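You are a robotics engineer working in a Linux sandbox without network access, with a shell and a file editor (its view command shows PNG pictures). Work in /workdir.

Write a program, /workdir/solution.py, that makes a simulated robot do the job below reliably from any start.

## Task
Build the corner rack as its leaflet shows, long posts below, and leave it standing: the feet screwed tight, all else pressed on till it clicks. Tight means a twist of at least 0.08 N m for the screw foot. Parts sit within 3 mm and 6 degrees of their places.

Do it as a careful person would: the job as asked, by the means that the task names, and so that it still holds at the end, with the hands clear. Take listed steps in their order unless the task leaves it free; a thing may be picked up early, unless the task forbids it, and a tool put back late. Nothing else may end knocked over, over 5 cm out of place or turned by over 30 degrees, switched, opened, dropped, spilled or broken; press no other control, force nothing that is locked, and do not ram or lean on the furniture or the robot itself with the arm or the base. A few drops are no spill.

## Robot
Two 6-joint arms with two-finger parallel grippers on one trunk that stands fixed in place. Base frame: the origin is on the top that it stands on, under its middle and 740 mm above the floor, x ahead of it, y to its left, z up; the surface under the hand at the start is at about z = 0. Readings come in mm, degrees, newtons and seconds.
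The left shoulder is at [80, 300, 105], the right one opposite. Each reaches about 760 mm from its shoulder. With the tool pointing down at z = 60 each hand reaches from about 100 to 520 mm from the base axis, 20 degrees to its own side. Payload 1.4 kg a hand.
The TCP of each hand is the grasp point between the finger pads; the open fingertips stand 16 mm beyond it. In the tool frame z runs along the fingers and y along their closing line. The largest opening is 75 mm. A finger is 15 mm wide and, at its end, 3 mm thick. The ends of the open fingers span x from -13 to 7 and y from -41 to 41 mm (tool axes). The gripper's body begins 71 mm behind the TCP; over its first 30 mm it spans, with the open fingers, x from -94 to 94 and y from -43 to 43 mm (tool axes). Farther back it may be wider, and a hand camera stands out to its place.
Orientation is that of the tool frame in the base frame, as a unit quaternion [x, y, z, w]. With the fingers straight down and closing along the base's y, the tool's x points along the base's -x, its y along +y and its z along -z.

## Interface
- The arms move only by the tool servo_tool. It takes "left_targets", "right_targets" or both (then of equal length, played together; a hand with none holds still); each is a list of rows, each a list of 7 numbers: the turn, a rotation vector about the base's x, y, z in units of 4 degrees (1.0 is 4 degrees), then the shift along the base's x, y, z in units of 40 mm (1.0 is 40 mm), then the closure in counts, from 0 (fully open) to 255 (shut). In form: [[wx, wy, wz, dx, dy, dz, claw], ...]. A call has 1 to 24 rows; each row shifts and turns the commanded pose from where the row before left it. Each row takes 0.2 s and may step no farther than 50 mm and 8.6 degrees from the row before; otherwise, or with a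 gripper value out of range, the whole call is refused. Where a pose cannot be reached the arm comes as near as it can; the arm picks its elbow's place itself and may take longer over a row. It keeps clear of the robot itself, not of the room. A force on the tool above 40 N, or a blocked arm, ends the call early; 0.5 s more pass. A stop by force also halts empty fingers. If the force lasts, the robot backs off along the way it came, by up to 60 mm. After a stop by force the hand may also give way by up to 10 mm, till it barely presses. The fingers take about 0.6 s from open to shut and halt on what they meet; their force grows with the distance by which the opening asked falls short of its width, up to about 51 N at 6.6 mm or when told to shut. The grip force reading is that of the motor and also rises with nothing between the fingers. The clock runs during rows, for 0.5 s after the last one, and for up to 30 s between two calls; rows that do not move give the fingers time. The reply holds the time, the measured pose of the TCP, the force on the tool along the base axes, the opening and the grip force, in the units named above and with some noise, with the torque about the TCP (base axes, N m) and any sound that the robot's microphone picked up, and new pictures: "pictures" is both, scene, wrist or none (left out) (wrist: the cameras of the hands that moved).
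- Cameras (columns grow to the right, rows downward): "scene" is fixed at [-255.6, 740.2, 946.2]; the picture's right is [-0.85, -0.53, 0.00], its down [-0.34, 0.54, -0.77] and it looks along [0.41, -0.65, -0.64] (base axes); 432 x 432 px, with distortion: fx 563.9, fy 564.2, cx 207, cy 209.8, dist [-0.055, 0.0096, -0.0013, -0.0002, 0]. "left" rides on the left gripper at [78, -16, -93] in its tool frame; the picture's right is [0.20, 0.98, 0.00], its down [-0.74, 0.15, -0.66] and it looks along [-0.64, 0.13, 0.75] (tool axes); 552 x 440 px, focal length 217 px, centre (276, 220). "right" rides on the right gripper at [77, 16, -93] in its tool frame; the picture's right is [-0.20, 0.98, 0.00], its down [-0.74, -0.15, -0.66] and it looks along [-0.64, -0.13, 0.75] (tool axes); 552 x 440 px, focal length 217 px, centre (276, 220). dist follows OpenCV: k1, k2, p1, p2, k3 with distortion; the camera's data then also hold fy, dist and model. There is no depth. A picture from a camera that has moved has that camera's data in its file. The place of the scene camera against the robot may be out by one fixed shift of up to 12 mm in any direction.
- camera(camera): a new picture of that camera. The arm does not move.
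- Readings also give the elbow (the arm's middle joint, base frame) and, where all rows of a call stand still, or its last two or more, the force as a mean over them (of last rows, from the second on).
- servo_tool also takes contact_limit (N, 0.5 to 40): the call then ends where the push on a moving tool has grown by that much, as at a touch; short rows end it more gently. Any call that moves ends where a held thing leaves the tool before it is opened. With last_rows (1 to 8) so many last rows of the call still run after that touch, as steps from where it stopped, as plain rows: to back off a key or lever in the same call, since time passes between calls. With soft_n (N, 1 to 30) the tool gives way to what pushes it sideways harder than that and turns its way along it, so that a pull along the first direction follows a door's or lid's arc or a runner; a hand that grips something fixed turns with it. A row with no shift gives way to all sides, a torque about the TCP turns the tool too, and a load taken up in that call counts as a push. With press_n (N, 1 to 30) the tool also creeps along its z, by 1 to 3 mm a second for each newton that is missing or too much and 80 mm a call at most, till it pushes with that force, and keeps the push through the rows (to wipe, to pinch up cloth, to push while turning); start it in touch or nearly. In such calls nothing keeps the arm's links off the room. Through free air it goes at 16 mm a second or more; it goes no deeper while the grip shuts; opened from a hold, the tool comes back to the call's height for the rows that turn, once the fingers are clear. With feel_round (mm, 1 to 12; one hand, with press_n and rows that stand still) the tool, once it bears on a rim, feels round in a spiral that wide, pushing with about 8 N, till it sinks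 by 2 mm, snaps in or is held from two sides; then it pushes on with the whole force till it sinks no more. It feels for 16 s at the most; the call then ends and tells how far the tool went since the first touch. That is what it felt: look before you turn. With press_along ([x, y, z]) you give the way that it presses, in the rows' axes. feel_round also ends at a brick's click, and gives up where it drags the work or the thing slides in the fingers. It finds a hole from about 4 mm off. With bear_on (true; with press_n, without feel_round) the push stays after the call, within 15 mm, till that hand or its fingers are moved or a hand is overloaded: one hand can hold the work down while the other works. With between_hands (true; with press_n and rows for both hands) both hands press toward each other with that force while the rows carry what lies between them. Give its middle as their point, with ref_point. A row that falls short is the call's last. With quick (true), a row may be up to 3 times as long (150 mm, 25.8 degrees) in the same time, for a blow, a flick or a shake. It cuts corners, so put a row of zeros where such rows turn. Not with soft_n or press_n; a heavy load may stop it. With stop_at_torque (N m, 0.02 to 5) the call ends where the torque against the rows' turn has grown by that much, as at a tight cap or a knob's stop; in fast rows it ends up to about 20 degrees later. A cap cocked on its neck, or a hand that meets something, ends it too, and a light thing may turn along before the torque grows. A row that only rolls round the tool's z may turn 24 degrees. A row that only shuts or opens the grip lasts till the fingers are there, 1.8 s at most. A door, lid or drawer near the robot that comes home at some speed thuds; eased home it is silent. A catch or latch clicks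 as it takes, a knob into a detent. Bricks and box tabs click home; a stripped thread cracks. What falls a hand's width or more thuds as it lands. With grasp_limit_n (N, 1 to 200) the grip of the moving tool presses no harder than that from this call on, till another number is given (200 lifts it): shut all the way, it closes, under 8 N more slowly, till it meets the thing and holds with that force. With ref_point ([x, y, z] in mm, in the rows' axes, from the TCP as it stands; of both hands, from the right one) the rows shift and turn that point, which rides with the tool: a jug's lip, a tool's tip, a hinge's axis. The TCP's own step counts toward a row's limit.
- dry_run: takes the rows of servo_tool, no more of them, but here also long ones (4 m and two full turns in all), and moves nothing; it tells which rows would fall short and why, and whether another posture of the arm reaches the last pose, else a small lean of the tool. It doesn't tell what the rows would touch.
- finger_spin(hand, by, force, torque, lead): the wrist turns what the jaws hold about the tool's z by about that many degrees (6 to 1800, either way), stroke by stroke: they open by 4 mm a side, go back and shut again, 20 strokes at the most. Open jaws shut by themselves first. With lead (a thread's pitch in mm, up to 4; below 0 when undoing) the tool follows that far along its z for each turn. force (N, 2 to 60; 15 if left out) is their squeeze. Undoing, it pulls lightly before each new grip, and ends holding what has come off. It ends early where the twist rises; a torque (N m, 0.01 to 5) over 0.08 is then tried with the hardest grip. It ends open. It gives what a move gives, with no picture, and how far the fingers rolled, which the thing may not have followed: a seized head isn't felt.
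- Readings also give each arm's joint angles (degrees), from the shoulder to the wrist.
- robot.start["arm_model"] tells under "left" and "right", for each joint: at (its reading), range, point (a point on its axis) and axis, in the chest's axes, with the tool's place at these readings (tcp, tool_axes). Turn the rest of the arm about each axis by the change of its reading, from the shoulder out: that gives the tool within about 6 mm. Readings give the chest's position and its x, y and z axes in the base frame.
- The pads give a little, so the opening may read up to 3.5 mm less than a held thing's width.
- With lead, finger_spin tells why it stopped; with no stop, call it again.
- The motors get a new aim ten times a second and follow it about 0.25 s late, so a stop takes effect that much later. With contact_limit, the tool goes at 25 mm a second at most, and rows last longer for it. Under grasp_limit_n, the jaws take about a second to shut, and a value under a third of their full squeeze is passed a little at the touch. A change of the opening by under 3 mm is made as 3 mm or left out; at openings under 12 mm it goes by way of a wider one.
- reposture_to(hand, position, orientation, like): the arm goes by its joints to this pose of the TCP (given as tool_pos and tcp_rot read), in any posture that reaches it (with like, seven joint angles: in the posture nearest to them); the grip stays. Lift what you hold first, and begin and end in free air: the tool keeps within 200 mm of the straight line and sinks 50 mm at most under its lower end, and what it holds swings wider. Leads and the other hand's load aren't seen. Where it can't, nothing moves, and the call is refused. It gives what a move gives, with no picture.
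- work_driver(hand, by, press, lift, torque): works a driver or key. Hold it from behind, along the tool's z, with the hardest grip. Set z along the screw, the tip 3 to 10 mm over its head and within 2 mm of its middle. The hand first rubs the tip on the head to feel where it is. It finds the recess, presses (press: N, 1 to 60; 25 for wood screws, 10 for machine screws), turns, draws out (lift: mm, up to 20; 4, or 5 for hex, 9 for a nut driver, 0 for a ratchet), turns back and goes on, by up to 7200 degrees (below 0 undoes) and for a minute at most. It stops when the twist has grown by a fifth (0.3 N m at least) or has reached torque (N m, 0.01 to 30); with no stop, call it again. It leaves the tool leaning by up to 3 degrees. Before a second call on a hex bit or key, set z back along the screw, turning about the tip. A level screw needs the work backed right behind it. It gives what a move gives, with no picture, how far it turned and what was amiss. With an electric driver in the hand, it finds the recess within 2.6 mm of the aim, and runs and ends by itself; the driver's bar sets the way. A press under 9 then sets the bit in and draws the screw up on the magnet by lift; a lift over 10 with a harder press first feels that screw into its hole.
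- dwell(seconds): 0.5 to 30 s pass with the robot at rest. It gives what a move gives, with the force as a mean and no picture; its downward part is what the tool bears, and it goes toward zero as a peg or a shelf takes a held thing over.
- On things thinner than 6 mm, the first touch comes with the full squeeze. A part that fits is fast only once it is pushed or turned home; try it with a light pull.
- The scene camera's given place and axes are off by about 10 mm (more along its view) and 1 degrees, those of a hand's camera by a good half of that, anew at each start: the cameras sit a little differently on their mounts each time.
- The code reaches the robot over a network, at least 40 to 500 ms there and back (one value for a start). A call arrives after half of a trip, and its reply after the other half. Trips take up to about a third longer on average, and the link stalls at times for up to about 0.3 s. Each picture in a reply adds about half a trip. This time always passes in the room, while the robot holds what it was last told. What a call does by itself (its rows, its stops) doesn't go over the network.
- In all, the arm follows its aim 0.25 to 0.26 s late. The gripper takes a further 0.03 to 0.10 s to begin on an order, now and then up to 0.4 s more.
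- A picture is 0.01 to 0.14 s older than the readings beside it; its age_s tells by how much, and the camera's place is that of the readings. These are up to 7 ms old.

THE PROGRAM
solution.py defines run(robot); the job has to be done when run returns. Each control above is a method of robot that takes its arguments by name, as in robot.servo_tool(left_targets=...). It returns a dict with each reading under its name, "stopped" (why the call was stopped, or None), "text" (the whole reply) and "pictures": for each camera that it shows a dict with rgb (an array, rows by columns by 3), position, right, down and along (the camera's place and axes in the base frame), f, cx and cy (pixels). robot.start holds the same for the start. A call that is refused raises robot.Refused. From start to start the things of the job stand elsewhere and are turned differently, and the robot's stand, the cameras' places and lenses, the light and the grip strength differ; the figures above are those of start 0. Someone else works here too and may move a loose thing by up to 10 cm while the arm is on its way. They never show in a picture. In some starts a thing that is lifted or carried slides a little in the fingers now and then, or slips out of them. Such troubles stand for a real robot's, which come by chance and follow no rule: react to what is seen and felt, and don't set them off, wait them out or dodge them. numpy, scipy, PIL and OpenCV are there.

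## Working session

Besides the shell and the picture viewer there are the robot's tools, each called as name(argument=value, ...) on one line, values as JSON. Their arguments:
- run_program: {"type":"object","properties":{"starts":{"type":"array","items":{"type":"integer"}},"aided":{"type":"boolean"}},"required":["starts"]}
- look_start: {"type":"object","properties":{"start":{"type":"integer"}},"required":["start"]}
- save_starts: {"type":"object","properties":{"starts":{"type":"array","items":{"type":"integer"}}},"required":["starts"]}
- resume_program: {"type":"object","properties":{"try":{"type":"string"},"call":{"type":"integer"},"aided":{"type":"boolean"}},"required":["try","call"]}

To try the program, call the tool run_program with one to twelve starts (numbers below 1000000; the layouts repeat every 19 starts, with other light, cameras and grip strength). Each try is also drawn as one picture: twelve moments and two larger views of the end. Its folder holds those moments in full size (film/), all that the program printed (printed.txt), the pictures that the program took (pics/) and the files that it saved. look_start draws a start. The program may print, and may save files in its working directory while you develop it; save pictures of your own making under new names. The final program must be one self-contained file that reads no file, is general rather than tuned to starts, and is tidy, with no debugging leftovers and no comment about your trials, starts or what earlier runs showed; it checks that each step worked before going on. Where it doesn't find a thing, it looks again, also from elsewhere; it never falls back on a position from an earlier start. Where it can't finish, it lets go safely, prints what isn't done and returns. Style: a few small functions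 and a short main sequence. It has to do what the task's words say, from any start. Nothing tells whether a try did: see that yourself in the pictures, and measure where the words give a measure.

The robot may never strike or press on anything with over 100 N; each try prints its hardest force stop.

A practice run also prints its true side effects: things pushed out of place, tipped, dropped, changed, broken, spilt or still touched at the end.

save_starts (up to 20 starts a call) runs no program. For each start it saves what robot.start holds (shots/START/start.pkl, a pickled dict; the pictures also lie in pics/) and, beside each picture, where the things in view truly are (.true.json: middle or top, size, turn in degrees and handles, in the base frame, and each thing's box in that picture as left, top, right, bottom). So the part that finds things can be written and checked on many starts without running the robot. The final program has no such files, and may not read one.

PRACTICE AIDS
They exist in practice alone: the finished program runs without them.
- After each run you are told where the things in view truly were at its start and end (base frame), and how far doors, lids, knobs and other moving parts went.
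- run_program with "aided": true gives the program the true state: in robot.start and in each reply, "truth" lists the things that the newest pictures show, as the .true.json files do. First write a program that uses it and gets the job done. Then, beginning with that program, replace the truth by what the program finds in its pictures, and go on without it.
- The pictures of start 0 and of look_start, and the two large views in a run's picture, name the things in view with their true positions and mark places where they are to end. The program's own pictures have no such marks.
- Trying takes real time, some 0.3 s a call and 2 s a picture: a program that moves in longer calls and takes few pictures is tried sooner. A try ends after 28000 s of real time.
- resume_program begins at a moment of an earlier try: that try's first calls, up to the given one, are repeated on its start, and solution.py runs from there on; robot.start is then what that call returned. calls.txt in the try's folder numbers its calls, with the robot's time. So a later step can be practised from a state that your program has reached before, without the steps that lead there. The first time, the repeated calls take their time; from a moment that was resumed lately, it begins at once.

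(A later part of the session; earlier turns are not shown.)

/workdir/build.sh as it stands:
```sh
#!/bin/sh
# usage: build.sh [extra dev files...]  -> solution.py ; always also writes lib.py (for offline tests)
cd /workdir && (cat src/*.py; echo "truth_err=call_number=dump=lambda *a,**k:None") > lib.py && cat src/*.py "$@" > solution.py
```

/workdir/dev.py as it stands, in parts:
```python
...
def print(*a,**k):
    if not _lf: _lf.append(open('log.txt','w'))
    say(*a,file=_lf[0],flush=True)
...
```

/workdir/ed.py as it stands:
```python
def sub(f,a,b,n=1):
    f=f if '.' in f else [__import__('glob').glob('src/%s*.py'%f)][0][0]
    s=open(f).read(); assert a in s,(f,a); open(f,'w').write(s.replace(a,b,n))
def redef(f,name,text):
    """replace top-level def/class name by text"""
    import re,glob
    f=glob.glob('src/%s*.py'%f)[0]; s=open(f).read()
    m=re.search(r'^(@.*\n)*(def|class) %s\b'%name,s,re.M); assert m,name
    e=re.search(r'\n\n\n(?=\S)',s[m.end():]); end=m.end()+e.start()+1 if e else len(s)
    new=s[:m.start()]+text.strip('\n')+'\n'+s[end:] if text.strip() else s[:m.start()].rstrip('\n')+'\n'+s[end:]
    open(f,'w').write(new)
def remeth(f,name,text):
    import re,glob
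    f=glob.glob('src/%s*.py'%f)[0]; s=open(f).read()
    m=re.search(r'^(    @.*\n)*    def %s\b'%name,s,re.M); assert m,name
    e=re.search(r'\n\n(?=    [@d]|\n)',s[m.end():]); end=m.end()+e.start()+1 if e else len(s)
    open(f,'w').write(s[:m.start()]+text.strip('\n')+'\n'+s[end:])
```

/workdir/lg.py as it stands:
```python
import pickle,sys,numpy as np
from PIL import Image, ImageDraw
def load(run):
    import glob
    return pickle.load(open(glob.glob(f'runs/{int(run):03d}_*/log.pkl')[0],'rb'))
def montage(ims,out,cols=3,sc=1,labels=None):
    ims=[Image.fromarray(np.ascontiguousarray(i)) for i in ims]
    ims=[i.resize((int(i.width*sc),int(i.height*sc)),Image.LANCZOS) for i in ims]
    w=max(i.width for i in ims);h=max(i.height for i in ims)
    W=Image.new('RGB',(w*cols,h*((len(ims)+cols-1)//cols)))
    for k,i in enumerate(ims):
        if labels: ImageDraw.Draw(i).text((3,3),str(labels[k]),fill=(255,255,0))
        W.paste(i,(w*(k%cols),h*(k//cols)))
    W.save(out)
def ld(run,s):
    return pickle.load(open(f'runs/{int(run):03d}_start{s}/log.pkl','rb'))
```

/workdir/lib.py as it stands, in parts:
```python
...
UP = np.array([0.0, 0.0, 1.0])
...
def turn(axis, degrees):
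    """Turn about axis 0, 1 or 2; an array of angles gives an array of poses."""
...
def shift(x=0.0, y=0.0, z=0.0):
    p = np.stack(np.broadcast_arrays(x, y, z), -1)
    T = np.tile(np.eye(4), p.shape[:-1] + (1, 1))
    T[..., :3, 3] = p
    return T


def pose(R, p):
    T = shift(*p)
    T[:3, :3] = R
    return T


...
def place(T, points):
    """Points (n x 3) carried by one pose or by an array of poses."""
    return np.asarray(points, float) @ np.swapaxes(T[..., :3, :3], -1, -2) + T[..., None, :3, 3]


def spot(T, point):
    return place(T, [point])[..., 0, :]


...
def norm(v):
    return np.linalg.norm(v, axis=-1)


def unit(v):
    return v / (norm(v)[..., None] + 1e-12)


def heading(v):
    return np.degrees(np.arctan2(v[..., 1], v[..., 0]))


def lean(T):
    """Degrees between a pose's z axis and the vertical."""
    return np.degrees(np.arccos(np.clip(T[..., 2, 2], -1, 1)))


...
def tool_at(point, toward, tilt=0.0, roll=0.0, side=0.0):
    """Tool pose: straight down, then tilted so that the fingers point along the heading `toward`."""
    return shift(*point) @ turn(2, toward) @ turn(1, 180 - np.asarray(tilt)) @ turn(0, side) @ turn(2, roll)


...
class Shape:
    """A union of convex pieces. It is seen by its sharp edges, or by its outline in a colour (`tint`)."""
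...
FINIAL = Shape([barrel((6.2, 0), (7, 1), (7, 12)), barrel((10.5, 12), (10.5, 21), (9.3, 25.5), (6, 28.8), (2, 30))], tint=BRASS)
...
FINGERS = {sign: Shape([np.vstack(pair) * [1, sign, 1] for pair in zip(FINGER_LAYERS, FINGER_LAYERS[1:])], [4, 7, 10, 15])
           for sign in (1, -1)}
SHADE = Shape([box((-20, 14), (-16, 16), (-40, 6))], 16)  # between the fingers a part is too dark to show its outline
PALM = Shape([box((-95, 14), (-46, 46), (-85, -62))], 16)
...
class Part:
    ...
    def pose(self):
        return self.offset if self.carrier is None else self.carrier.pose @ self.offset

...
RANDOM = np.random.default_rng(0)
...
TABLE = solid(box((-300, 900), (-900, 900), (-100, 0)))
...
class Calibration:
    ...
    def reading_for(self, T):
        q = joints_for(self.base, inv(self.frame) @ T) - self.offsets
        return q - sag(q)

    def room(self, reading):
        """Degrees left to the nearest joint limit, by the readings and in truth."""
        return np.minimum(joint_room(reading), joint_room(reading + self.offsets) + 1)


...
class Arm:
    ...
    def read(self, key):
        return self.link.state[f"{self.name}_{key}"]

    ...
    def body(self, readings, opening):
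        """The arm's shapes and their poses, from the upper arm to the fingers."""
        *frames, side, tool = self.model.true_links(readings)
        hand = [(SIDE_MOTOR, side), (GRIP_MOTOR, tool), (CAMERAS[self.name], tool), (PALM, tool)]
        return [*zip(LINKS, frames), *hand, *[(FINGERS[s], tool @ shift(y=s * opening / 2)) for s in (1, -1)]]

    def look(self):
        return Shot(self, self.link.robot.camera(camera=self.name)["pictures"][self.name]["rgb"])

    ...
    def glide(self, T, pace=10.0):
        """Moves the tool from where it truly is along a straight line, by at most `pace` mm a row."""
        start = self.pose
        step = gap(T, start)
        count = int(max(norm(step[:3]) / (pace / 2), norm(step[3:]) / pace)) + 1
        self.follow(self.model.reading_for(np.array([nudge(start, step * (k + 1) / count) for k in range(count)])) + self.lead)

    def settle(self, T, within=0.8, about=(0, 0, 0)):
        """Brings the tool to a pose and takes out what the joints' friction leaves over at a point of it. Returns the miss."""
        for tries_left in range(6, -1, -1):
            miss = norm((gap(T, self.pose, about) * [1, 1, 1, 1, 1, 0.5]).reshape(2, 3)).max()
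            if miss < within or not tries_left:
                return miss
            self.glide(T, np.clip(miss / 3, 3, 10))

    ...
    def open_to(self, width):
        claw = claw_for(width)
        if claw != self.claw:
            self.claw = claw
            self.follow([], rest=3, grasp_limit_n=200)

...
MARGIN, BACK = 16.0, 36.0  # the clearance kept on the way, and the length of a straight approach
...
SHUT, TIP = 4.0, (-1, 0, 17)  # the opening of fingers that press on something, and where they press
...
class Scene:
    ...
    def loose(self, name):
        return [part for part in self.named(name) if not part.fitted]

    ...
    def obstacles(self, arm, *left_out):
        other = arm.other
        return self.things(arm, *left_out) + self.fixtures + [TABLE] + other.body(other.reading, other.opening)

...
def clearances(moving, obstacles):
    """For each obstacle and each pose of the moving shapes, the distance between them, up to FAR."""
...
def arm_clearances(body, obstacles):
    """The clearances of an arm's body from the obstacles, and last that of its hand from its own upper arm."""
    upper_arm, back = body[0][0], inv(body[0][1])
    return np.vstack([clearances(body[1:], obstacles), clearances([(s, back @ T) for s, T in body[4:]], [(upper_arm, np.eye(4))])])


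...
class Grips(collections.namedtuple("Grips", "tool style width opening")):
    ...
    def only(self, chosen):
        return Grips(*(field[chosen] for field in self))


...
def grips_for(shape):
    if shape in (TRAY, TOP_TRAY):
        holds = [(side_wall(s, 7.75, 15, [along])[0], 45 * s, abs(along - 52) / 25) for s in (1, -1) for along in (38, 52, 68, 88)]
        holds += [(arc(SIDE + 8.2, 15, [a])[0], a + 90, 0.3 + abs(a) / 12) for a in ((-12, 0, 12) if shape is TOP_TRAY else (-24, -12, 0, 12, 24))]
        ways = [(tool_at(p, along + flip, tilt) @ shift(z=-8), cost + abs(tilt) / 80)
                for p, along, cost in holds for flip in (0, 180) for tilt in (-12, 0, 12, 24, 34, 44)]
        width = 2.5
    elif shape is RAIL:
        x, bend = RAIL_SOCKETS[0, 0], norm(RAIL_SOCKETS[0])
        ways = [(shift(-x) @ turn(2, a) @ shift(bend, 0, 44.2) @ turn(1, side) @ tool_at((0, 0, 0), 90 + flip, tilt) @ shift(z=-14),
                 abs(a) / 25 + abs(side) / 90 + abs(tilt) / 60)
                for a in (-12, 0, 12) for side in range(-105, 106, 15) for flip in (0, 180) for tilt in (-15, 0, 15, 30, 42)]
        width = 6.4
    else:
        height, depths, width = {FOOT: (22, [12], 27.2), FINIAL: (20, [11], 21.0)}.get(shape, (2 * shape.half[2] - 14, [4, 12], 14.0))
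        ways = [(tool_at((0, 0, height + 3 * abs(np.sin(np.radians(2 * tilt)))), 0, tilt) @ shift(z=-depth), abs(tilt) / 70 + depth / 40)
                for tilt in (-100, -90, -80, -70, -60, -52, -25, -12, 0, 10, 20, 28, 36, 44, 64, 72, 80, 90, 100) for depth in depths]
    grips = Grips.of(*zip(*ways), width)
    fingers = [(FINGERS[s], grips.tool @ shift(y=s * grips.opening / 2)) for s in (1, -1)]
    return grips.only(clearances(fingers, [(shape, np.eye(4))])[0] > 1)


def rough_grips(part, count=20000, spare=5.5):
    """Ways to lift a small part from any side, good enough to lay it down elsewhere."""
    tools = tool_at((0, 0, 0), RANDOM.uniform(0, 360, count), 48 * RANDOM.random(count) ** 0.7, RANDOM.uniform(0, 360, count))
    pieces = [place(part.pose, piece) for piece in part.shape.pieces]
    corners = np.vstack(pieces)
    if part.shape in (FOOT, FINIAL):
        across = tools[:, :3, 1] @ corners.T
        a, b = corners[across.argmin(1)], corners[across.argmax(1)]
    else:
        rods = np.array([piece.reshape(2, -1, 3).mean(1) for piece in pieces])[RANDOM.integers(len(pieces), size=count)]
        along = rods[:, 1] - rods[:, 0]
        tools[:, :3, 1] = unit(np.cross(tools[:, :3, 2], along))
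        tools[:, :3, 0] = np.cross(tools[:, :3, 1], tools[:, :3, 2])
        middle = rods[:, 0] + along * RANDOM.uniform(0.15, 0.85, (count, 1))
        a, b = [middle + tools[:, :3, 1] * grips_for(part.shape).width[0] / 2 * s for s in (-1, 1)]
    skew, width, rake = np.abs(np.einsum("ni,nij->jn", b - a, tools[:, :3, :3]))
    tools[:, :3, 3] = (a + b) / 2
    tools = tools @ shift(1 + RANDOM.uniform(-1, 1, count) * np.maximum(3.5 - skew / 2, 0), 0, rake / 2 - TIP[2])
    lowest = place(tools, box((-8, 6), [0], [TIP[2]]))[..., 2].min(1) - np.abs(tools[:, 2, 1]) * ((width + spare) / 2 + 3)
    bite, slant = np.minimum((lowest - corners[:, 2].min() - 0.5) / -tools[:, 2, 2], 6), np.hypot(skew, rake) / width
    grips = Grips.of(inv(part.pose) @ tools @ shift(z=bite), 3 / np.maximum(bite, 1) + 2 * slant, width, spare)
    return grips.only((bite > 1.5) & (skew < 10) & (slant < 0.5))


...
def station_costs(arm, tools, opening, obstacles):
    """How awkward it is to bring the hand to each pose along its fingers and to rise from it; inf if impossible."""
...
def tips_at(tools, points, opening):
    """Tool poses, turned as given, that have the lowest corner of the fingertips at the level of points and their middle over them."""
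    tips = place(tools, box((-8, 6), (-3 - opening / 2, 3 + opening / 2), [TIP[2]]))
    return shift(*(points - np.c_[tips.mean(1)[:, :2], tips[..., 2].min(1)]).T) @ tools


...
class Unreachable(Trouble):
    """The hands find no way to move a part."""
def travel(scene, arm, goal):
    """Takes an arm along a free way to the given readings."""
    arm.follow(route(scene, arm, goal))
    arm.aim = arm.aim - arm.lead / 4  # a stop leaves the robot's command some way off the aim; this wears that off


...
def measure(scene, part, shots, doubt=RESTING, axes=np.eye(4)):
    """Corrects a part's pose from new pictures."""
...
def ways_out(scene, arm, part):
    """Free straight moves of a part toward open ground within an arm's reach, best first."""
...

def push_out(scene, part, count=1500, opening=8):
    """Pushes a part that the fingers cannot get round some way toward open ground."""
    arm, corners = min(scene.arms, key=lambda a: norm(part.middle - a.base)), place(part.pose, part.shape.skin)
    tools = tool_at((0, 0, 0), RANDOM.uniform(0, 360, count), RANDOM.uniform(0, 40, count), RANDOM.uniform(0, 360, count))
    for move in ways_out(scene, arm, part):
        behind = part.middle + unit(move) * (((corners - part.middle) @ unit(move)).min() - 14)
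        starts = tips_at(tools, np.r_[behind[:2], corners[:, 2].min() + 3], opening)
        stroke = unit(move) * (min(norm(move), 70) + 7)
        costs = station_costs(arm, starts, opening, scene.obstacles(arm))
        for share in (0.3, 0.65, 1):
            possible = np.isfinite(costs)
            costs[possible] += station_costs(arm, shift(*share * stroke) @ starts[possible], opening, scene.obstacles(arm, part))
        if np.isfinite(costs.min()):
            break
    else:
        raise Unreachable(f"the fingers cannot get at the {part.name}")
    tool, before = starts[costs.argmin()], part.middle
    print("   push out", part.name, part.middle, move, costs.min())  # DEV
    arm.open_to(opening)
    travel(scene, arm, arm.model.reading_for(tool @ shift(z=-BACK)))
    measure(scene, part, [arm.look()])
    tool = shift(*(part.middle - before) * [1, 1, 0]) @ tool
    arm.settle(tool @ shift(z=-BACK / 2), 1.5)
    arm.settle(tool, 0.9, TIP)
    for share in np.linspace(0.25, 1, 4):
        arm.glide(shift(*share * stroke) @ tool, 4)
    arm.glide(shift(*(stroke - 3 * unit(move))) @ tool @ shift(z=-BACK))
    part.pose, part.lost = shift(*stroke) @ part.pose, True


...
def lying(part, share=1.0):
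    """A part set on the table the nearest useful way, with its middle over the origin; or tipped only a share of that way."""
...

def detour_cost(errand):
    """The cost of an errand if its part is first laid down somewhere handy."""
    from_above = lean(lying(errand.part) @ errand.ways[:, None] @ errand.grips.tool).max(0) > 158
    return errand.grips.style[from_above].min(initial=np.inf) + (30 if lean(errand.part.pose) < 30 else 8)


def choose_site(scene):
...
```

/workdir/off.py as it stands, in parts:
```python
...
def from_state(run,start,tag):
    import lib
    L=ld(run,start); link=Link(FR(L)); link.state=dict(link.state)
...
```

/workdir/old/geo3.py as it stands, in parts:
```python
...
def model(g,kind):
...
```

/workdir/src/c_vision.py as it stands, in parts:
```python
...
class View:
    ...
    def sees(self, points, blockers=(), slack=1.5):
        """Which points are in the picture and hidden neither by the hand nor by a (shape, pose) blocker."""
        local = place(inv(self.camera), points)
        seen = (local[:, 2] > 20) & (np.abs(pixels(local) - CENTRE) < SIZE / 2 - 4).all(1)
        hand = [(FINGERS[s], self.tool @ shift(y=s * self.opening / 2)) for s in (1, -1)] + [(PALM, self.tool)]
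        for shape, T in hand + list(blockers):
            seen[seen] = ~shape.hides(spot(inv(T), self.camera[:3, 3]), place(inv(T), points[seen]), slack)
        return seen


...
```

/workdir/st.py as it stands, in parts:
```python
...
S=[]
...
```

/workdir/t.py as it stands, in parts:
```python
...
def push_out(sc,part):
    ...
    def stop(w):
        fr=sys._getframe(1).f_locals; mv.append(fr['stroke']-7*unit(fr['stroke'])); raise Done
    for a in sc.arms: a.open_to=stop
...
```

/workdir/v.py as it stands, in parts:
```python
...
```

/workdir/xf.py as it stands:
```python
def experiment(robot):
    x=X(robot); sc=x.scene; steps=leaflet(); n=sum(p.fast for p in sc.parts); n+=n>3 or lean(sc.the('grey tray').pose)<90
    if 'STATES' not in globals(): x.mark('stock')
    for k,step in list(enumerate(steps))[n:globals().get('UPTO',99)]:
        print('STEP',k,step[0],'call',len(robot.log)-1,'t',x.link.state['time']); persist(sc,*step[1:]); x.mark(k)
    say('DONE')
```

```bash
cd /workdir; for d in runs/03[1-4]_start*; do grep -H -A4 "push out" $d/log.txt | grep "push out\|relocate\|^.*== fin" | sed 's/runs\///; s/\/log.txt.//; s/  */ /g' | cut -c1-120; done | uniq | head -70
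```

```text
031_start12 push out long post [ 487.8 -282.6 27.3] [-29.9 2.1 0. ] 5.946724331368936
031_start12 push out long post [ 462.3 -271.4 26.6] [-29.9 2.1 0. ] 7.687336339972439
031_start12 push out long post [ 462.3 -260.4 27.8] [-29.3 -6.2 0. ] 6.397782246870851
032_start25 push out long post [283.6 -50.4 22.5] [-29.9 2.1 0. ] 12.619828923456083
032_start25 push out long post [235.5 -75.8 23. ] [-29.9 -2.1 0. ] 13.125832474961188
032_start25 push out finial [ 386.6 -420.2 10.5] [29.7 -4.2 0. ] 10.75344550556254
032_start25 push out finial [ 411.2 -424.8 10.5] [-219.5 15.3 0. ] 9.789968299673689
032_start25 push out finial [ 326.1 -418.5 10.5] [-149.6 10.5 0. ] 11.684179527137456
032_start25 push out finial [ 247.4 -416. 10.5] [-59.9 4.2 0. ] 13.984474905750279
032_start28 push out finial [ 230.4 -434.3 10.5] [-26.5 14.1 0. ] 11.923704545415905
032_start28 push out finial [ 187.2 -431.4 10.5] [30. 0. 0.] 13.054440826951495
032_start28 push out finial [ 213.3 -430.4 10.5] [-29.3 6.2 0. ] 10.572708679665329
032_start28 push out finial [ 175.5 -436.4 10.5] [30. 0. 0.] 15.198786505818864
032_start28 push out finial [ 203.7 -437.5 10.5] [30. 0. 0.] 14.852801405582426
032_start32 push out finial [ 189. -271.4 10.6] [-10.5 99.5 0. ] 11.767515532807545
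032_start32 relocate finial right [ 189.6 -186.7 10.5] [293.2 110.9 10.5] [ 9.6 10.1 12.2 8.7 9.4 8. 10.1 8.4 8.3 8.7]
033_start2 push out finial [ 321.5 -438.5 10.5] [-29.3 6.2 0. ] 8.504701554748369
033_start2 push out finial [ 287.2 -436.7 10.5] [-97.8 20.8 0. ] 12.987555200010725
033_start2 push out finial [ 218.5 -436.6 10.5] [-28.2 10.3 0. ] 16.124638679673495
033_start2 relocate finial right [ 166.9 -401. 10.6] [199.5 37.3 10.5] [10.7 11.3 10. 10.2 8.8]
034_start40 push out finial [ 322.4 -438.8 10.4] [-42.3 15.4 0. ] 11.61579212475889
034_start40 push out finial [ 272.2 -432.6 10.4] [-22.1 11.7 0. ] 7.9256035652250025
034_start40 push out finial [ 238.5 -429.3 10.4] [-42.3 15.4 0. ] 13.905982664857511
034_start40 relocate finial right [ 189.4 -418.6 10.4] [ 300.4 -145.8 10.4] [13.8 13.2 13.8 17.7 15.5]
034_start46 push out finial [ 401.6 -397.1 10.4] [-24.9 -1.7 0. ] 15.466320475747406
034_start46 relocate finial right [ 378.8 -407.3 10.4] [172.5 10.7 10.4] [16. 14.3 15.5 14.1 14.1]
034_start46 push out finial [ 379.4 -405. 10.4] [24.8 -3.5 0. ] 14.496136284746845
034_start47 push out finial [ 229.4 -432.7 10.4] [-44. 9.4 0. ] 13.490173713453592
```

```bash
cd /workdir; python3 - <<'E'
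from ed import *
sub('b','''SHADE = Shape(''','''

def fingers_at(tool, opening):
    return [(FINGERS[s], tool @ shift(y=s * opening / 2)) for s in (1, -1)]


SHADE = Shape(''')
sub('c','[(FINGERS[s], self.tool @ shift(y=s * self.opening / 2)) for s in (1, -1)] + [(PALM, self.tool)]','fingers_at(self.tool, self.opening) + [(PALM, self.tool)]')
sub('f','*[(FINGERS[s], tool @ shift(y=s * opening / 2)) for s in (1, -1)]]','*fingers_at(tool, opening)]')
sub('g','''    fingers = [(FINGERS[s], grips.tool @ shift(y=s * grips.opening / 2)) for s in (1, -1)]
    return grips.only(clearances(fingers, [(shape''','''    return grips.only(clearances(fingers_at(grips.tool, grips.opening), [(shape''')
redef('k','detour_cost','''def detour_cost(errand):
    """The cost of an errand if its part is first laid down somewhere handy."""
    tools = lying(errand.part) @ errand.ways[:, None] @ errand.grips.tool
    from_above = (lean(tools) > 158) & (clearances(fingers_at(tools, errand.grips.opening), [TABLE])[0] > 0.6)
    return errand.grips.style[from_above.any(0)].min(initial=np.inf) + (30 if lean(errand.part.pose) < 30 else 8)
''')
redef('h_sk','push_out','''def plan_push(scene, arm, part, move, opening, count=2500):
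    """The cost and the tool poses of a push: from behind a part or, where there is no room for that, down its far shoulder."""
    corners, ahead = place(part.pose, part.shape.skin) - part.middle, unit(move)
    tools = tool_at((0, 0, 0), RANDOM.uniform(0, 360, count), RANDOM.uniform(0, 48, count), RANDOM.uniform(0, 360, count))
    raised = np.ptp(corners[:, 2]) * RANDOM.uniform(-0.6, 0.85, count).clip(0)
    behind = RANDOM.uniform(0.4, 1, count) * (14 - raised) - (corners @ ahead).min()
    low = tips_at(tools, part.middle - behind[:, None] * ahead + (corners[:, 2].min() + 3) * UP, opening)
    path = [shift(z=raised) @ low] + [shift(*ahead * share * (min(norm(move), 70) + 7)) @ low for share in (0.25, 0.5, 0.75, 1)]
    askew = np.abs(np.sin(np.radians(2 * (heading(tools[:, :3, 1]) - heading(ahead)))))
    costs = station_costs(arm, path[0], opening, scene.obstacles(arm)) + raised / 2 + 4 * askew
    for tools in path[1:]:
        possible = np.isfinite(costs)
        costs[possible] += station_costs(arm, tools[possible], opening, scene.obstacles(arm, part)) / 2
    return costs.min(), np.array(path)[:, costs.argmin()]


def push_out(scene, part):
    """Pushes a part that the fingers cannot get round some way toward open ground."""
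    arm, before = min(scene.arms, key=lambda a: norm(part.middle - a.base)), part.middle
    for move, opening in itertools.product(ways_out(scene, arm, part), (8, 0)):
        cost, path = plan_push(scene, arm, part, move, opening)
        if np.isfinite(cost):
            break
    else:
        raise Unreachable(f"the fingers cannot get at the {part.name}")
    print("   push out", part.name, part.middle, move, round(cost, 1), opening, spot(path[0], TIP) - part.middle, path[0][:3, 2])  # DEV
    arm.open_to(opening)
    travel(scene, arm, arm.model.reading_for(path[0] @ shift(z=-BACK)))
    measure(scene, part, [arm.look()])
    path = shift(*(part.middle - before) * [1, 1, 0]) @ path
    arm.settle(path[0] @ shift(z=-BACK / 2), 1.5)
    arm.settle(path[0], 0.9, TIP)
    for tool in path[1:]:
        arm.glide(tool, 4)
    arm.glide(shift(*-3 * unit(move)) @ path[-1] @ shift(z=-BACK))
    part.pose, part.lost = shift(*unit(move) * min(norm(move), 70)) @ part.pose, True
''')
E
./build.sh dev.py xf.py; cat > ta.py <<'E'
from off import *
import sys
sc,arms,L=from_state(34,47,13); arm=arms[1]
f=sc.loose('finial')[0]; print(f.middle,heading(f.pose[:3,2]))
for x,y,h in [(188,-442,0),(188,-442,45),(188,-440,90),(188,-440,-90),(160,-443,0),(140,-435,0),(300,-444,0),(300,-440,90),(520,-444,0),(229,-433,80)][int(sys.argv[1])::2]:
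    f.pose=shift(x,y)@turn(2,h)@turn(1,90)@shift(*-FINIAL.middle); f.pose=shift(z=10.5)@f.pose
    t=time.time(); n=0
    for move,op in itertools.product(ways_out(sc,arm,f),(8,0)):
        n+=1; c,p=plan_push(sc,arm,f,move,op)
        if np.isfinite(c): break
    print(x,y,h,'n',n,'%.0f s'%(time.time()-t),move,round(c,1),op,spot(p[0],TIP)-f.middle,p[0][:3,2],p[0][:3,1],flush=True)
E
python3 ta.py 0 & python3 ta.py 1; wait
```

```text
[ 229.4 -432.7   10.4] 92.2108431686975
188 -442 45 n 80 119 s [22.8 10.2  0. ] inf 0 [-14.1  -6.3  11.1] [ 0.6 -0.5 -0.7] [ 0.1 -0.8  0.6]
[ 229.4 -432.7   10.4] 92.2108431686975
188 -442 0 n 80 121 s [22.8 10.2  0. ] inf 0 [-14.3  -6.3  11.1] [ 0.6 -0.5 -0.7] [ 0.1 -0.8  0.6]
188 -440 -90 n 41 63 s [-18.   17.4   0. ] 20.0 8 [ 9.3 -9.  12.5] [-0.  -0.4 -0.9] [-0.5  0.8 -0.4]
188 -440 90 n 71 108 s [-22.1  11.7   0. ] 21.0 8 [ 9.7 -5.2 12.8] [-0.  -0.5 -0.9] [-0.4  0.8 -0.4]
140 -435 0 n 57 98 s [25.  0.  0.] 21.5 8 [-15.4   0.   10. ] [-0.2 -0.4 -0.9] [-0.6  0.8 -0.2]
300 -440 90 n 2 4 s [-94.   34.2   0. ] 10.6 0 [20.6 -7.5 -5.5] [-0.1 -0.5 -0.9] [-0.   0.9 -0.5]
229 -433 80 n 27 41 s [-22.1  11.7   0. ] 20.8 8 [ 9.1 -4.8 11.4] [ 0.3 -0.4 -0.9] [-0.4  0.8 -0.5]
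160 -443 0 n 80 114 s [-12.5  21.7   0. ] inf 0 [ 10.  -17.3  -5.7] [ 0.2 -0.4 -0.9] [-0.2  0.9 -0.4]
300 -444 0 n 6 4 s [-12.5  21.7   0. ] 19.7 0 [  5.8 -10.   11.5] [ 0.1 -0.6 -0.8] [-0.   0.8 -0.6]
520 -444 0 n 80 29 s [59.4 37.1  0. ] inf 0 [-19.6 -12.2  -7.3] [ 0.  0. -1.] [ 0.5 -0.9  0. ]
```

```bash
cd /workdir; cat > ta.py <<'E'
from off import *
import sys
sc,arms,L=from_state(34,47,13); arm=arms[1]; f=sc.loose('finial')[0]
n=20000
tools = tool_at((0, 0, 0), RANDOM.uniform(0, 360, n), RANDOM.uniform(0, 60, n), RANDOM.uniform(0, 360, n))
ob=sc.obstacles(arm,f)
for x in (150,190,230,300,480,520):
  for y in (-449,-444,-438):
    T=tips_at(tools,np.array([x,y,18.]),0); q=arm.model.reading_for(T); ok=arm.model.room(q)>2.5
    body=arm.body(q[ok],0); c=arm_clearances(body,ob); wall=[i for i,o in enumerate(ob) if o is sc.fixtures[0]][0]
    w=c[wall]>0.2; allc=(c>0.2).all(0); s=station_costs(arm,T[ok][allc],0,ob)
    blk=[(i-len(ob),int((c[i][w]<=0.2).sum())) for i in range(len(c)) if (c[i][w]<=0.2).any()]
    print(x,y,'ik',ok.sum(),'wall',w.sum(),'all',allc.sum(),'stations',np.isfinite(s).sum(),blk, (180-lean(T[ok][allc])).min(initial=99).round())
print(len(ob),wall-len(ob))
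E
python3 ta.py
```

```text
150 -449 ik 12620 wall 723 all 59 stations 22 [(-31, 226), (-15, 52), (-14, 125), (-12, 491), (-10, 240), (0, 516)] 26.0
150 -444 ik 12657 wall 901 all 84 stations 40 [(-31, 265), (-15, 56), (-14, 147), (-12, 611), (-10, 263), (0, 638)] 23.0
150 -438 ik 12705 wall 1129 all 112 stations 60 [(-31, 315), (-15, 70), (-14, 178), (-12, 752), (-10, 293), (0, 807)] 20.0
190 -449 ik 12519 wall 749 all 84 stations 55 [(-31, 372), (-15, 9), (-14, 62), (-12, 280), (-10, 265), (0, 341)] 26.0
190 -444 ik 12594 wall 926 all 134 stations 85 [(-31, 432), (-15, 14), (-14, 79), (-12, 353), (-10, 286), (0, 427)] 23.0
190 -438 ik 12654 wall 1183 all 199 stations 130 [(-31, 503), (-15, 28), (-14, 101), (-12, 473), (-10, 322), (0, 562)] 20.0
230 -449 ik 12002 wall 773 all 167 stations 116 [(-31, 474), (-14, 22), (-12, 82), (-10, 278), (0, 83)] 26.0
230 -444 ik 12062 wall 943 all 228 stations 173 [(-31, 556), (-14, 26), (-12, 109), (-10, 297), (0, 126)] 23.0
230 -438 ik 12131 wall 1183 all 303 stations 242 [(-31, 668), (-14, 33), (-12, 169), (-10, 331), (0, 169)] 20.0
300 -449 ik 11252 wall 809 all 256 stations 256 [(-31, 544), (-21, 53), (-10, 294)] 26.0
300 -444 ik 11299 wall 975 all 333 stations 330 [(-31, 633), (-21, 62), (-10, 312)] 23.0
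300 -438 ik 11326 wall 1191 all 443 stations 434 [(-31, 737), (-21, 64), (-12, 3), (-10, 324)] 20.0
480 -449 ik 8021 wall 618 all 83 stations 77 [(-31, 400), (-21, 482), (-17, 178), (-10, 191)] 26.0
480 -444 ik 8073 wall 724 all 120 stations 112 [(-31, 449), (-21, 540), (-17, 202), (-10, 194)] 23.0
480 -438 ik 8145 wall 879 all 164 stations 157 [(-31, 520), (-21, 626), (-17, 210), (-10, 199)] 20.0
520 -449 ik 6402 wall 542 all 51 stations 42 [(-31, 313), (-21, 385), (-17, 290), (-10, 167)] 27.0
520 -444 ik 6479 wall 633 all 74 stations 65 [(-31, 352), (-21, 428), (-17, 331), (-10, 169)] 23.0
520 -438 ik 6548 wall 766 all 119 stations 110 [(-31, 411), (-21, 499), (-17, 370), (-10, 174)] 20.0
34 -18
```

```bash
cd /workdir; python3 - <<'E'
from ed import *
sub('h_sk','def plan_push(scene, arm, part, move, opening, count=2500):','def plan_push(scene, arm, part, tools, move, opening, count=700):')
sub('h_sk','''    corners, ahead = place(part.pose, part.shape.skin) - part.middle, unit(move)
    tools = tool_at((0, 0, 0), RANDOM.uniform(0, 360, count), RANDOM.uniform(0, 48, count), RANDOM.uniform(0, 360, count))
''','''    corners, ahead, tools = place(part.pose, part.shape.skin) - part.middle, unit(move), RANDOM.choice(tools, count)
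''')
sub('h_sk','''    for move, opening in itertools.product(ways_out(scene, arm, part), (8, 0)):
        cost, path = plan_push(scene, arm, part, move, opening)
''','''    tools = tips_at(leaning_tools(15000), part.middle, 0)
    tools = tools[np.isfinite(station_costs(arm, tools, 0, scene.obstacles(arm, part)))]
    for move, opening in itertools.product(ways_out(scene, arm, part), (8, 0) if len(tools) else ()):
        cost, path = plan_push(scene, arm, part, tools, move, opening)
''')
sub('g','''def rough_grips(part, count=20000, spare=5.5):
    """Ways to lift a small part from any side, good enough to lay it down elsewhere."""
    tools = tool_at((0, 0, 0), RANDOM.uniform(0, 360, count), 48 * RANDOM.random(count) ** 0.7, RANDOM.uniform(0, 360, count))
''','''def leaning_tools(count):
    """Random turns of the tool that point more down than sideways."""
    return tool_at((0, 0, 0), RANDOM.uniform(0, 360, count), 48 * RANDOM.random(count) ** 0.7, RANDOM.uniform(0, 360, count))


def rough_grips(part, count=20000, spare=5.5):
    """Ways to lift a small part from any side, good enough to lay it down elsewhere."""
    tools = leaning_tools(count)
''')
E
./build.sh dev.py xf.py; cat > ta.py <<'E'
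from off import *
import sys
sc,arms,L=from_state(34,47,13); arm=arms[1]
f=sc.loose('finial')[0]
for x,y,h in [(188,-442,0),(188,-442,45),(188,-440,90),(188,-440,-90),(160,-443,0),(140,-435,0),(300,-444,0),(300,-440,90),(520,-444,0),(229,-433,80),(400,-405,0),(400,-420,60)][int(sys.argv[1])::2]:
    f.pose=shift(x,y)@turn(2,h)@turn(1,90)@shift(*-FINIAL.middle); f.pose=shift(z=10.5)@f.pose
    t=time.time(); n=0
    tools = tips_at(leaning_tools(15000), f.middle, 0)
    tools = tools[np.isfinite(station_costs(arm, tools, 0, sc.obstacles(arm, f)))]
    for move,op in itertools.product(ways_out(sc,arm,f),(8,0)):
        n+=1; c,p=plan_push(sc,arm,f,tools,move,op)
        if np.isfinite(c): break
    print(x,y,h,len(tools),'n',n,'%.0f s'%(time.time()-t),move,round(c,1),op,spot(p[0],TIP)-f.middle,p[0][:3,2],p[0][:3,1],flush=True)
E
python3 ta.py 0 & python3 ta.py 1; wait
```

```text
188 -442 0 58 n 14 14 s [ 4.3 24.6  0. ] 22.5 0 [-1.3 -7.2 13. ] [ 0.  -0.5 -0.9] [-0.6  0.7 -0.4]
188 -442 45 58 n 22 17 s [-9.4 23.2  0. ] 20.7 0 [ 3.3 -8.2 12.8] [ 0.  -0.5 -0.9] [-0.6  0.7 -0.4]
188 -440 90 68 n 43 32 s [16.7 18.6  0. ] 20.9 8 [-8.1 -9.  13.7] [ 0.1 -0.4 -0.9] [-0.5  0.8 -0.4]
188 -440 -90 55 n 40 31 s [-18.   17.4   0. ] 21.1 0 [ 7.9 -7.6 12. ] [ 0.  -0.4 -0.9] [-0.4  0.8 -0.4]
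140 -435 0 33 n 2 7 s [59.4 37.1  0. ] 21.1 0 [-10.4  -6.5  13. ] [-0.1 -0.4 -0.9] [-0.6  0.8 -0.2]
300 -440 90 284 n 1 5 s [-94.   34.2   0. ] 12.6 8 [22.8 -8.3 -4.5] [ 0.  -0.4 -0.9] [-0.   0.9 -0.4]
229 -433 80 196 n 16 20 s [-42.3  15.4   0. ] 14.8 0 [21.8 -7.9 -5.8] [ 0.  -0.4 -0.9] [-0.3  0.9 -0.4]
160 -443 0 20 n 39 36 s [41.1 18.3  0. ] 20.1 8 [-12.   -5.4  13.7] [ 0.  -0.4 -0.9] [-0.6  0.7 -0.4]
400 -420 60 416 n 1 7 s [-24.9  -1.7   0. ] 8.8 8 [23.7  1.7 -4.4] [ 0.2 -0.3 -0.9] [-0.   1.  -0.3]
300 -444 0 225 n 2 6 s [-94.   34.2   0. ] 11.1 0 [26.  -9.5 -5.6] [ 0.  -0.6 -0.8] [ 0.   0.8 -0.6]
520 -444 0 47 n 80 46 s [59.4 37.1  0. ] inf 0 [-18.9 -11.8   0.8] [ 0.6 -0.4 -0.7] [-0.1  0.8 -0.5]
400 -405 0 198 n 2 4 s [150.   0.   0.] 15.9 0 [-28.3   0.   -4.8] [ 0.4 -0.  -0.9] [-0.2  1.  -0.1]
```

```bash
cd /workdir; python3 - <<'E'
s=open('t.py').read()
s=s.replace("mv.append(fr['stroke']-7*unit(fr['stroke']))","mv.append(unit(fr['move'])*min(norm(fr['move']),70))")
open('t.py','w').write(s)
E
tail -3 runs/034_start47/calls.txt; python3 st.py 34:47:13; ./build.sh dev.py state.py xf.py; ls cache | grep stock | tr '\n' ' '
(python3 t.py 4 0 1 3 6 10 12 13 14 17 > /tmp/t1.txt 2>&1 &) ; (python3 t.py 2 5 7 8 9 11 15 16 18 > /tmp/t2.txt 2>&1 &); grep -n "call\|again" runs/034_start47/log.txt | tail -9
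```

```text
914 2088.3 s servo_tool
915 2088.5 s camera
916 2094.6 s servo_tool
runs/034_start47 call 794 time 1666.2
stock_0.pkl stock_1.pkl stock_10.pkl stock_11.pkl stock_12.pkl stock_13.pkl stock_14.pkl stock_15.pkl stock_16.pkl stock_17.pkl stock_18.pkl stock_2.pkl stock_3.pkl stock_4.pkl stock_5.pkl stock_6.pkl stock_7.pkl stock_8.pkl stock_9.pkl 193:the fingers cannot get round the finial; trying again
195:the fingers cannot get round the finial; trying again
197:the fingers cannot get round the finial; trying again
199:the fingers cannot get round the finial; trying again
201:the fingers cannot get round the finial; trying again
203:the fingers cannot get round the finial; trying again
205:the fingers cannot get round the finial; trying again
206:Traceback (most recent call last):
211:    print('STEP',k,step[0],'call',len(robot.log)-1,'t',x.link.state['time']); persist(sc,*step[1:]); x.mark(k)
```

resume_program(try="034_start47", call=916, aided=true)

```text
start 47: the program ran to its end; ended at 2625 s after 208 calls; force stops 6, the hardest at 50 N; side effects: none; picture: runs/035_start47/film.png
truly, at the start (base frame, mm): grey corner tray middle [304.0, -87.0, 15.0], turned 92.0 degrees; screw foot middle [270.0, -254.0, 23.0], turned -90.0 degrees; screw foot middle [270.0, -310.0, 23.0], turned -90.0 degrees; screw foot middle [270.0, -366.0, 23.0], turned -90.0 degrees; long post middle [438.0, -254.0, 59.0], turned -90.0 degrees; long post middle [438.0, -310.0, 59.0], turned -90.0 degrees; long post middle [438.0, -366.0, 59.0], turned -90.0 degrees; pink corner tray middle [233.0, 147.0, 15.0], turned -98.0 degrees; short post middle [382.0, -254.0, 43.0], turned -90.0 degrees; short post middle [382.0, -310.0, 43.0], turned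 -90.0 degrees; short post middle [382.0, -366.0, 43.0], turned -90.0 degrees; white corner tray middle [461.0, 165.0, 15.0], turned -89.0 degrees; post finial middle [174.0, -94.0, 11.0], turned -153.0 degrees; post finial middle [230.0, -432.0, 11.0], turned -86.0 degrees; post finial middle [466.0, -207.0, 11.0], turned -89.0 degrees; guard rail middle [489.0, -310.0, 30.0], turned -90.0 degrees
truly, at the end (base frame, mm): grey corner tray middle [375.0, -77.0, 31.0], turned -120.0 degrees; screw foot middle [397.0, 15.0, 14.0], turned 19.0 degrees; screw foot middle [307.0, -142.0, 14.0], turned 74.0 degrees; long post middle [430.0, -109.0, 86.0], turned -60.0 degrees; long post middle [307.0, -142.0, 86.0], turned -14.0 degrees; long post middle [397.0, 15.0, 86.0], turned -29.0 degrees; pink corner tray middle [375.0, -77.0, 141.0], turned -120.0 degrees; short post middle [396.0, 15.0, 180.0], turned -119.0 degrees; short post middle [307.0, -142.0, 180.0], turned -60.0 degrees; white corner tray middle [375.0, -77.0, 220.0], turned -120.0 degrees; post finial middle [307.0, -142.0, 239.0], turned -113.0 degrees; post finial middle [160.0, -439.0, 11.0], turned -12.0 degrees; post finial middle [430.0, -109.0, 239.0], turned -114.0 degrees; guard rail middle [489.0, -311.0, 30.0], turned -90.0 degrees; little drawer middle [270.0, 364.0, 19.0], turned -180.0 degrees; knob block middle [430.0, 370.0, 9.0], turned -90.0 degrees
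EXC Stopped('stopped in row 6 (right hand): the force on the tool passed its limit at 40 N (the readings are from after the stop); the commanded pose is now the measured one') ['persist', 'persist', 'press_on', 'put_in', 'take_for', 'lay_ready', 'free_up', 'push_out', 'settle', 'glide', 'follow']
calls 209 real 335
```

```bash
cd /workdir; python3 v.py 35 47 -a | cut -c1-170 | head -70
```

```text
STEP 14 finial call 0 t 2094.6
 push out finial [229.4 -432.7 10.4] [-39.7 21.1 0. ] 22.6 0 [10.1 -5.4 9.4] [0.1 -0.3 -0.9]
 measure finial q0.11 h7 [-0.1 0. 0.3 -1. 0.5 -0. ] err 40,10,0
the finial is not where it was; trying again
 stock finial q0.09 h15 [-0. -0. 0.4 -0.5 0.1 -0. ]
 seek: lost [] 6
 push out finial [188.7 -443.4 14.3] [14. 20.7 0. ] 21.0 0 [-5.7 -8.4 12.9] [0.1 -0.5 -0.9]
 measure finial q0.72 h39 [0.3 0.2 -1.1 -1.2 -0.5 -0.1] err -0,-2,4
 seek: lost [] 6
 push out finial [188.1 -441.4 10.4] [16.7 18.6 0. ] 20.0 0 [-8.4 -9.3 11.5] [0.1 -0.5 -0.9]
 measure finial q0.81 h43 [0.6 -0. -0.5 0.2 -0.3 0. ] err 0,-3,-1
 # 61 {stopped: stopped in row 6 (right hand): the force on the tool passed its limit }
stopped in row 6 (right hand): the force on the tool passed its limit at 45 N (the readings are from after the stop); the commanded pose is now the measured one; trying a
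   TB free_up push_out glide follow
 seek: lost [] 6
 push out finial [188.3 -441.7 10.4] [19.2 16.1 0. ] 19.0 8 [-8.3 -7. 14.1] [0.1 -0.5 -0.9]
 measure finial q0.69 h40 [0.6 -0.1 -4.1 -8.6 0.4 -0.1] err 1,-2,0
 # 91 {stopped: stopped in row 6 (right hand): the force on the tool passed its limit }
stopped in row 6 (right hand): the force on the tool passed its limit at 46 N (the readings are from after the stop); the commanded pose is now the measured one; trying a
   TB free_up push_out glide follow
 seek: lost [] 6
 push out finial [179.6 -441.3 10.4] [16.7 18.6 0. ] 20.0 0 [-8.3 -9.2 12. ] [0.1 -0.5 -0.9]
 measure finial q0.79 h45 [0.2 -0. -0.6 -6. -0.3 -0. ] err 2,-3,-1
 # 119 {stopped: stopped in row 6 (right hand): the force on the tool passed its limit }
stopped in row 6 (right hand): the force on the tool passed its limit at 45 N (the readings are from after the stop); the commanded pose is now the measured one; trying a
   TB free_up push_out glide follow
 seek: lost [] 6
 push out finial [173.6 -441.7 10.4] [21.2 13.2 0. ] 17.6 8 [-9.6 -6. 13.2] [0. -0.4 -0.9]
 measure finial q0.72 h41 [0.8 -0.1 -5.1 -4.3 0.1 -0. ] err 1,-3,-1
 # 149 {stopped: stopped in row 2 (right hand): the force on the tool passed its limit }
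stopped in row 2 (right hand): the force on the tool passed its limit at 44 N (the readings are from after the stop); the commanded pose is now the measured one; trying a
   TB free_up push_out glide follow
 seek: lost [] 6
 push out finial [169.4 -441.6 10.4] [19.2 16.1 0. ] 21.5 8 [-8.9 -7.4 14.3] [0.1 -0.5 -0.9]
 measure finial q0.89 h50 [0.7 -0.1 -1.8 -6.6 0.6 -0. ] err 2,-3,-1
 # 177 {stopped: stopped in row 6 (right hand): the force on the tool passed its limit }
stopped in row 6 (right hand): the force on the tool passed its limit at 50 N (the readings are from after the stop); the commanded pose is now the measured one; trying a
   TB free_up push_out glide follow
 seek: lost [] 9
 push out finial [162.7 -441. 10.4] [34.5 28.9 0. ] 21.7 8 [-9.5 -8. 14.2] [0. -0.5 -0.9]
 measure finial q0.85 h47 [0.7 -0.2 -1.1 -1.5 -0.8 -0. ] err 1,-3,-1
 # 208 {stopped: stopped in row 6 (right hand): the force on the tool passed its limit }
stopped in row 6 (right hand): the force on the tool passed its limit at 40 N (the readings are from after the stop); the commanded pose is now the measured one; trying a
   TB push_out settle glide follow run experiment persist persist press_on put_in take_for lay_ready free_up push_out settle glide follow
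```

```bash
cd /workdir; cat > ta.py <<'E'
from off import *
sc,arms,L0=from_state(34,47,13); arm=arms[1]
L=ld(35,47); ims=[]
for k in list(range(54,63))+list(range(86,93))+list(range(205,209)):
    d=L[k]
    if 'left_tool_pos' in d:
        arm.link.state=d; print(k,len(d['kw'].get('right_targets',[])),'tip',spot(arm.pose,TIP),'F',d['right_ft_force'],'T',d['right_ft_torque'],'q',arm.reading,[kk[:50] for kk in d if 'lean' in kk])
    else: print(k,'cam'); ims.append(d['pictures']['right']['rgb'][::-1,::-1])
montage(ims[:2],'m.png',2)
E
python3 ta.py; cat /tmp/t1.txt /tmp/t2.txt | grep "START\|OK\|FAIL\|site"
```

```text
54 6 tip [ 179.6 -443.6   38.5] F [-0.9, 1.4, 1.3] T [0.05, -0.03, -0.01] q [-14.9 -30.9 150.   48.   25.5 -52.4] []
55 6 tip [ 180.  -447.2   27.6] F [0.5, 8.1, 8.9] T [-0.01, 0.08, -0.08] q [-17.6 -30.3 151.9  44.4  23.7 -55.7] []
56 4 tip [ 180.9 -447.5   21.6] F [-0.7, 13.5, 12.6] T [0.04, 0.09, -0.06] q [-17.9 -29.  152.6  42.6  23.5 -55.6] []
57 3 tip [ 180.9 -447.8   21.4] F [-0.3, 16.4, 15.8] T [-0.01, 0.03, -0.08] q [-17.8 -28.9 152.7  42.5  23.7 -55.6] []
58 3 tip [ 181.1 -447.9   21.8] F [1.9, 17.6, 17.8] T [0.12, -0.01, -0.07] q [-17.9 -29.  152.6  42.5  23.6 -55.6] []
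59 3 tip [ 181.  -448.    21.6] F [0.1, 16.3, 17.3] T [0.09, 0.08, -0.09] q [-17.8 -28.9 152.6  42.5  23.6 -55.7] []
60 3 tip [ 180.9 -448.    21.4] F [0.3, 17.0, 16.7] T [0.13, 0.08, -0.08] q [-17.9 -29.  152.7  42.4  23.6 -56. ] []
61 6 tip [ 177.7 -446.4   22.2] F [-3.0, 1.5, 2.9] T [0.09, 0.0, 0.0] q [-14.8 -27.5 152.9  43.2  26.9 -52.3] []
62 2 tip [ 178.4 -447.    22.5] F [-1.6, 3.4, 3.4] T [0.04, 0.09, -0.04] q [-14.9 -27.3 152.8  43.1  27.  -52.4] []
86 4 tip [ 174.9 -443.7   23.3] F [-1.3, 10.9, 10.9] T [0.04, -0.03, 0.04] q [-20.1 -36.6 154.7  43.5  20.7 -55.8] []
87 3 tip [ 174.9 -444.2   23.3] F [-1.5, 11.2, 14.1] T [0.15, 0.07, 0.08] q [-20.2 -36.7 154.8  43.3  20.8 -55.6] []
88 3 tip [ 174.9 -444.4   23.3] F [1.2, 12.2, 15.9] T [0.09, 0.04, 0.04] q [-20.5 -36.9 154.8  43.3  20.4 -56.5] []
89 3 tip [ 175.1 -444.4   23.1] F [-1.5, 16.1, 15.9] T [0.03, -0.07, 0.05] q [-20.3 -36.4 154.7  43.3  20.6 -56.1] []
90 3 tip [ 175.  -444.6   23.1] F [3.0, 18.0, 14.8] T [-0.09, 0.0, -0.04] q [-20.6 -36.5 154.7  43.3  20.4 -56.4] []
91 6 tip [ 173.2 -443.1   24. ] F [-1.9, 2.8, 3.2] T [0.12, 0.06, -0.03] q [-16.8 -35.4 155.1  43.7  24.2 -52.5] []
92 2 tip [ 173.3 -443.2   24.1] F [-1.0, 4.3, 4.8] T [0.06, 0.07, -0.06] q [-16.8 -35.4 155.1  43.7  24.2 -52.6] []
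205 10 tip [ 154.7 -433.    57.6] F [2.2, 1.2, 1.4] T [0.02, 0.01, -0.03] q [-15.5 -34.5 146.2  59.   25.1 -43.2] []
206 cam
207 6 tip [ 150.7 -441.1   40.7] F [0.2, 1.8, 1.0] T [0.05, 0.05, -0.01] q [-18.7 -34.7 150.5  53.2  25.3 -46.8] []
208 6 tip [ 151.3 -442.8   31.9] F [-2.7, 0.7, 0.9] T [-0.02, -0.01, -0.04] q [-21.  -33.7 151.5  50.7  23.5 -49.3] []
== START 4 rail [493.3 -99.7   4. ]
   site 280 -80 75 7.0 36.7 [(inf, 10.8), (2.2, inf), (2.9, 30.4), (inf, 11.0), (3.5, 33.1), (inf, 11.1)]
   OK 67 157 s
== START 0 rail [ 451.  -481.     5.7]
   site 300 -120 75 6.3 28.9 [(inf, 10.6), (2.0, inf), (1.8, 30.4), (inf, 10.9), (inf, 11.1), (inf, 11.2)]
   OK 65 77 s
== START 1 rail [ 451.1 -183.3    4.1]
   site 280 -140 75 6.3 28.1 [(inf, 10.5), (1.7, inf), (1.3, 30.4), (inf, 10.9), (inf, 10.9), (inf, 11.4)]
   OK 66 46 s
== START 3 rail [ 488.4 -410.5   27.6]
   site 300 -140 195 6.9 21.9 [(2.8, inf), (2.1, inf), (1.8, 30.5), (inf, 11.1), (5.8, 11.0), (inf, 11.0)]
   OK 45 42 s
== START 6 rail [ 509.1 -376.3    3.8]
   site 260 -60 90 5.6 28.4 [(inf, 10.5), (2.0, inf), (2.1, 30.5), (inf, 10.9), (inf, 11.0), (inf, 11.1)]
   OK 57 72 s
== START 10 rail [ 465.7 -316.3   30.2]
   site 360 -20 195 7.6 23.0 [(1.8, inf), (3.4, inf), (2.0, 31.4), (inf, 11.0), (inf, 11.0), (5.7, 10.9)]
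   OK 55 94 s
== START 12 rail [ 275.7 -108.8    3.9]
   site 380 -100 45 9.6 28.8 [(5.4, 11.1), (3.5, inf), (2.0, 30.5), (4.4, 11.1), (4.4, 10.9), (inf, 11.1)]
   OK 61 39 s
== START 13 rail [ 458.3 -316.1   29.7]
   site 420 -100 135 7.6 22.9 [(2.9, inf), (2.8, inf), (1.4, 30.7), (inf, 10.9), (inf, 11.0), (inf, 11.0)]
   OK 85 72 s
== START 2 rail [ 515.4 -361.7   14.3]
   site 420 -60 120 6.5 22.9 [(4.3, inf), (2.1, inf), (1.8, inf), (inf, 11.1), (inf, 11.1), (inf, 10.9)]
   FAIL the fingers cannot get round the finial
== START 5 rail [ 488.2 -411.2   28.2]
   site 400 -140 150 7.4 22.6 [(2.7, inf), (3.0, inf), (1.2, 30.5), (inf, 10.9), (inf, 11.0), (inf, 11.1)]
   OK 58 69 s
== START 7 rail [ 487.7 -447.6   28. ]
   site 340 -140 180 7.4 22.4 [(2.6, inf), (2.6, inf), (1.5, 30.5), (inf, 10.9), (inf, 11.0), (inf, 10.9)]
   OK 38 57 s
== START 8 rail [ 459.3 -292.9   29.4]
   site 380 -20 210 7.5 22.3 [(1.9, inf), (3.2, inf), (1.4, 32.1), (inf, 11.1), (6.6, 10.9), (inf, 10.9)]
   OK 60 47 s
== START 9 rail [ 489.9 -311.    29.9]
   site 380 -80 150 7.3 23.7 [(3.3, inf), (3.6, inf), (1.3, 30.5), (6.3, 11.1), (inf, 11.2), (inf, 10.9)]
   OK 60 60 s
== START 11 rail [ 203.1 -137.1    3.9]
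   site 420 -120 60 8.2 27.2 [(6.5, 10.7), (2.7, inf), (1.4, 31.4), (inf, 11.2), (inf, 11.0), (inf, 11.1)]
   OK 43 75 s
== START 15 rail [ 457.9 -420.5   28.7]
   site 380 -140 180 6.5 23.8 [(2.2, inf), (4.6, inf), (2.3, 30.5), (inf, 10.9), (8.0, 11.1), (inf, 11.1)]
   OK 66 56 s
== START 16 rail [ 421.5 -390.4   15.9]
   site 360 -120 45 9.0 32.1 [(inf, 11.1), (2.0, inf), (1.7, 30.5), (4.9, 11.1), (inf, 11.0), (inf, 11.3)]
   OK 60 135 s
```

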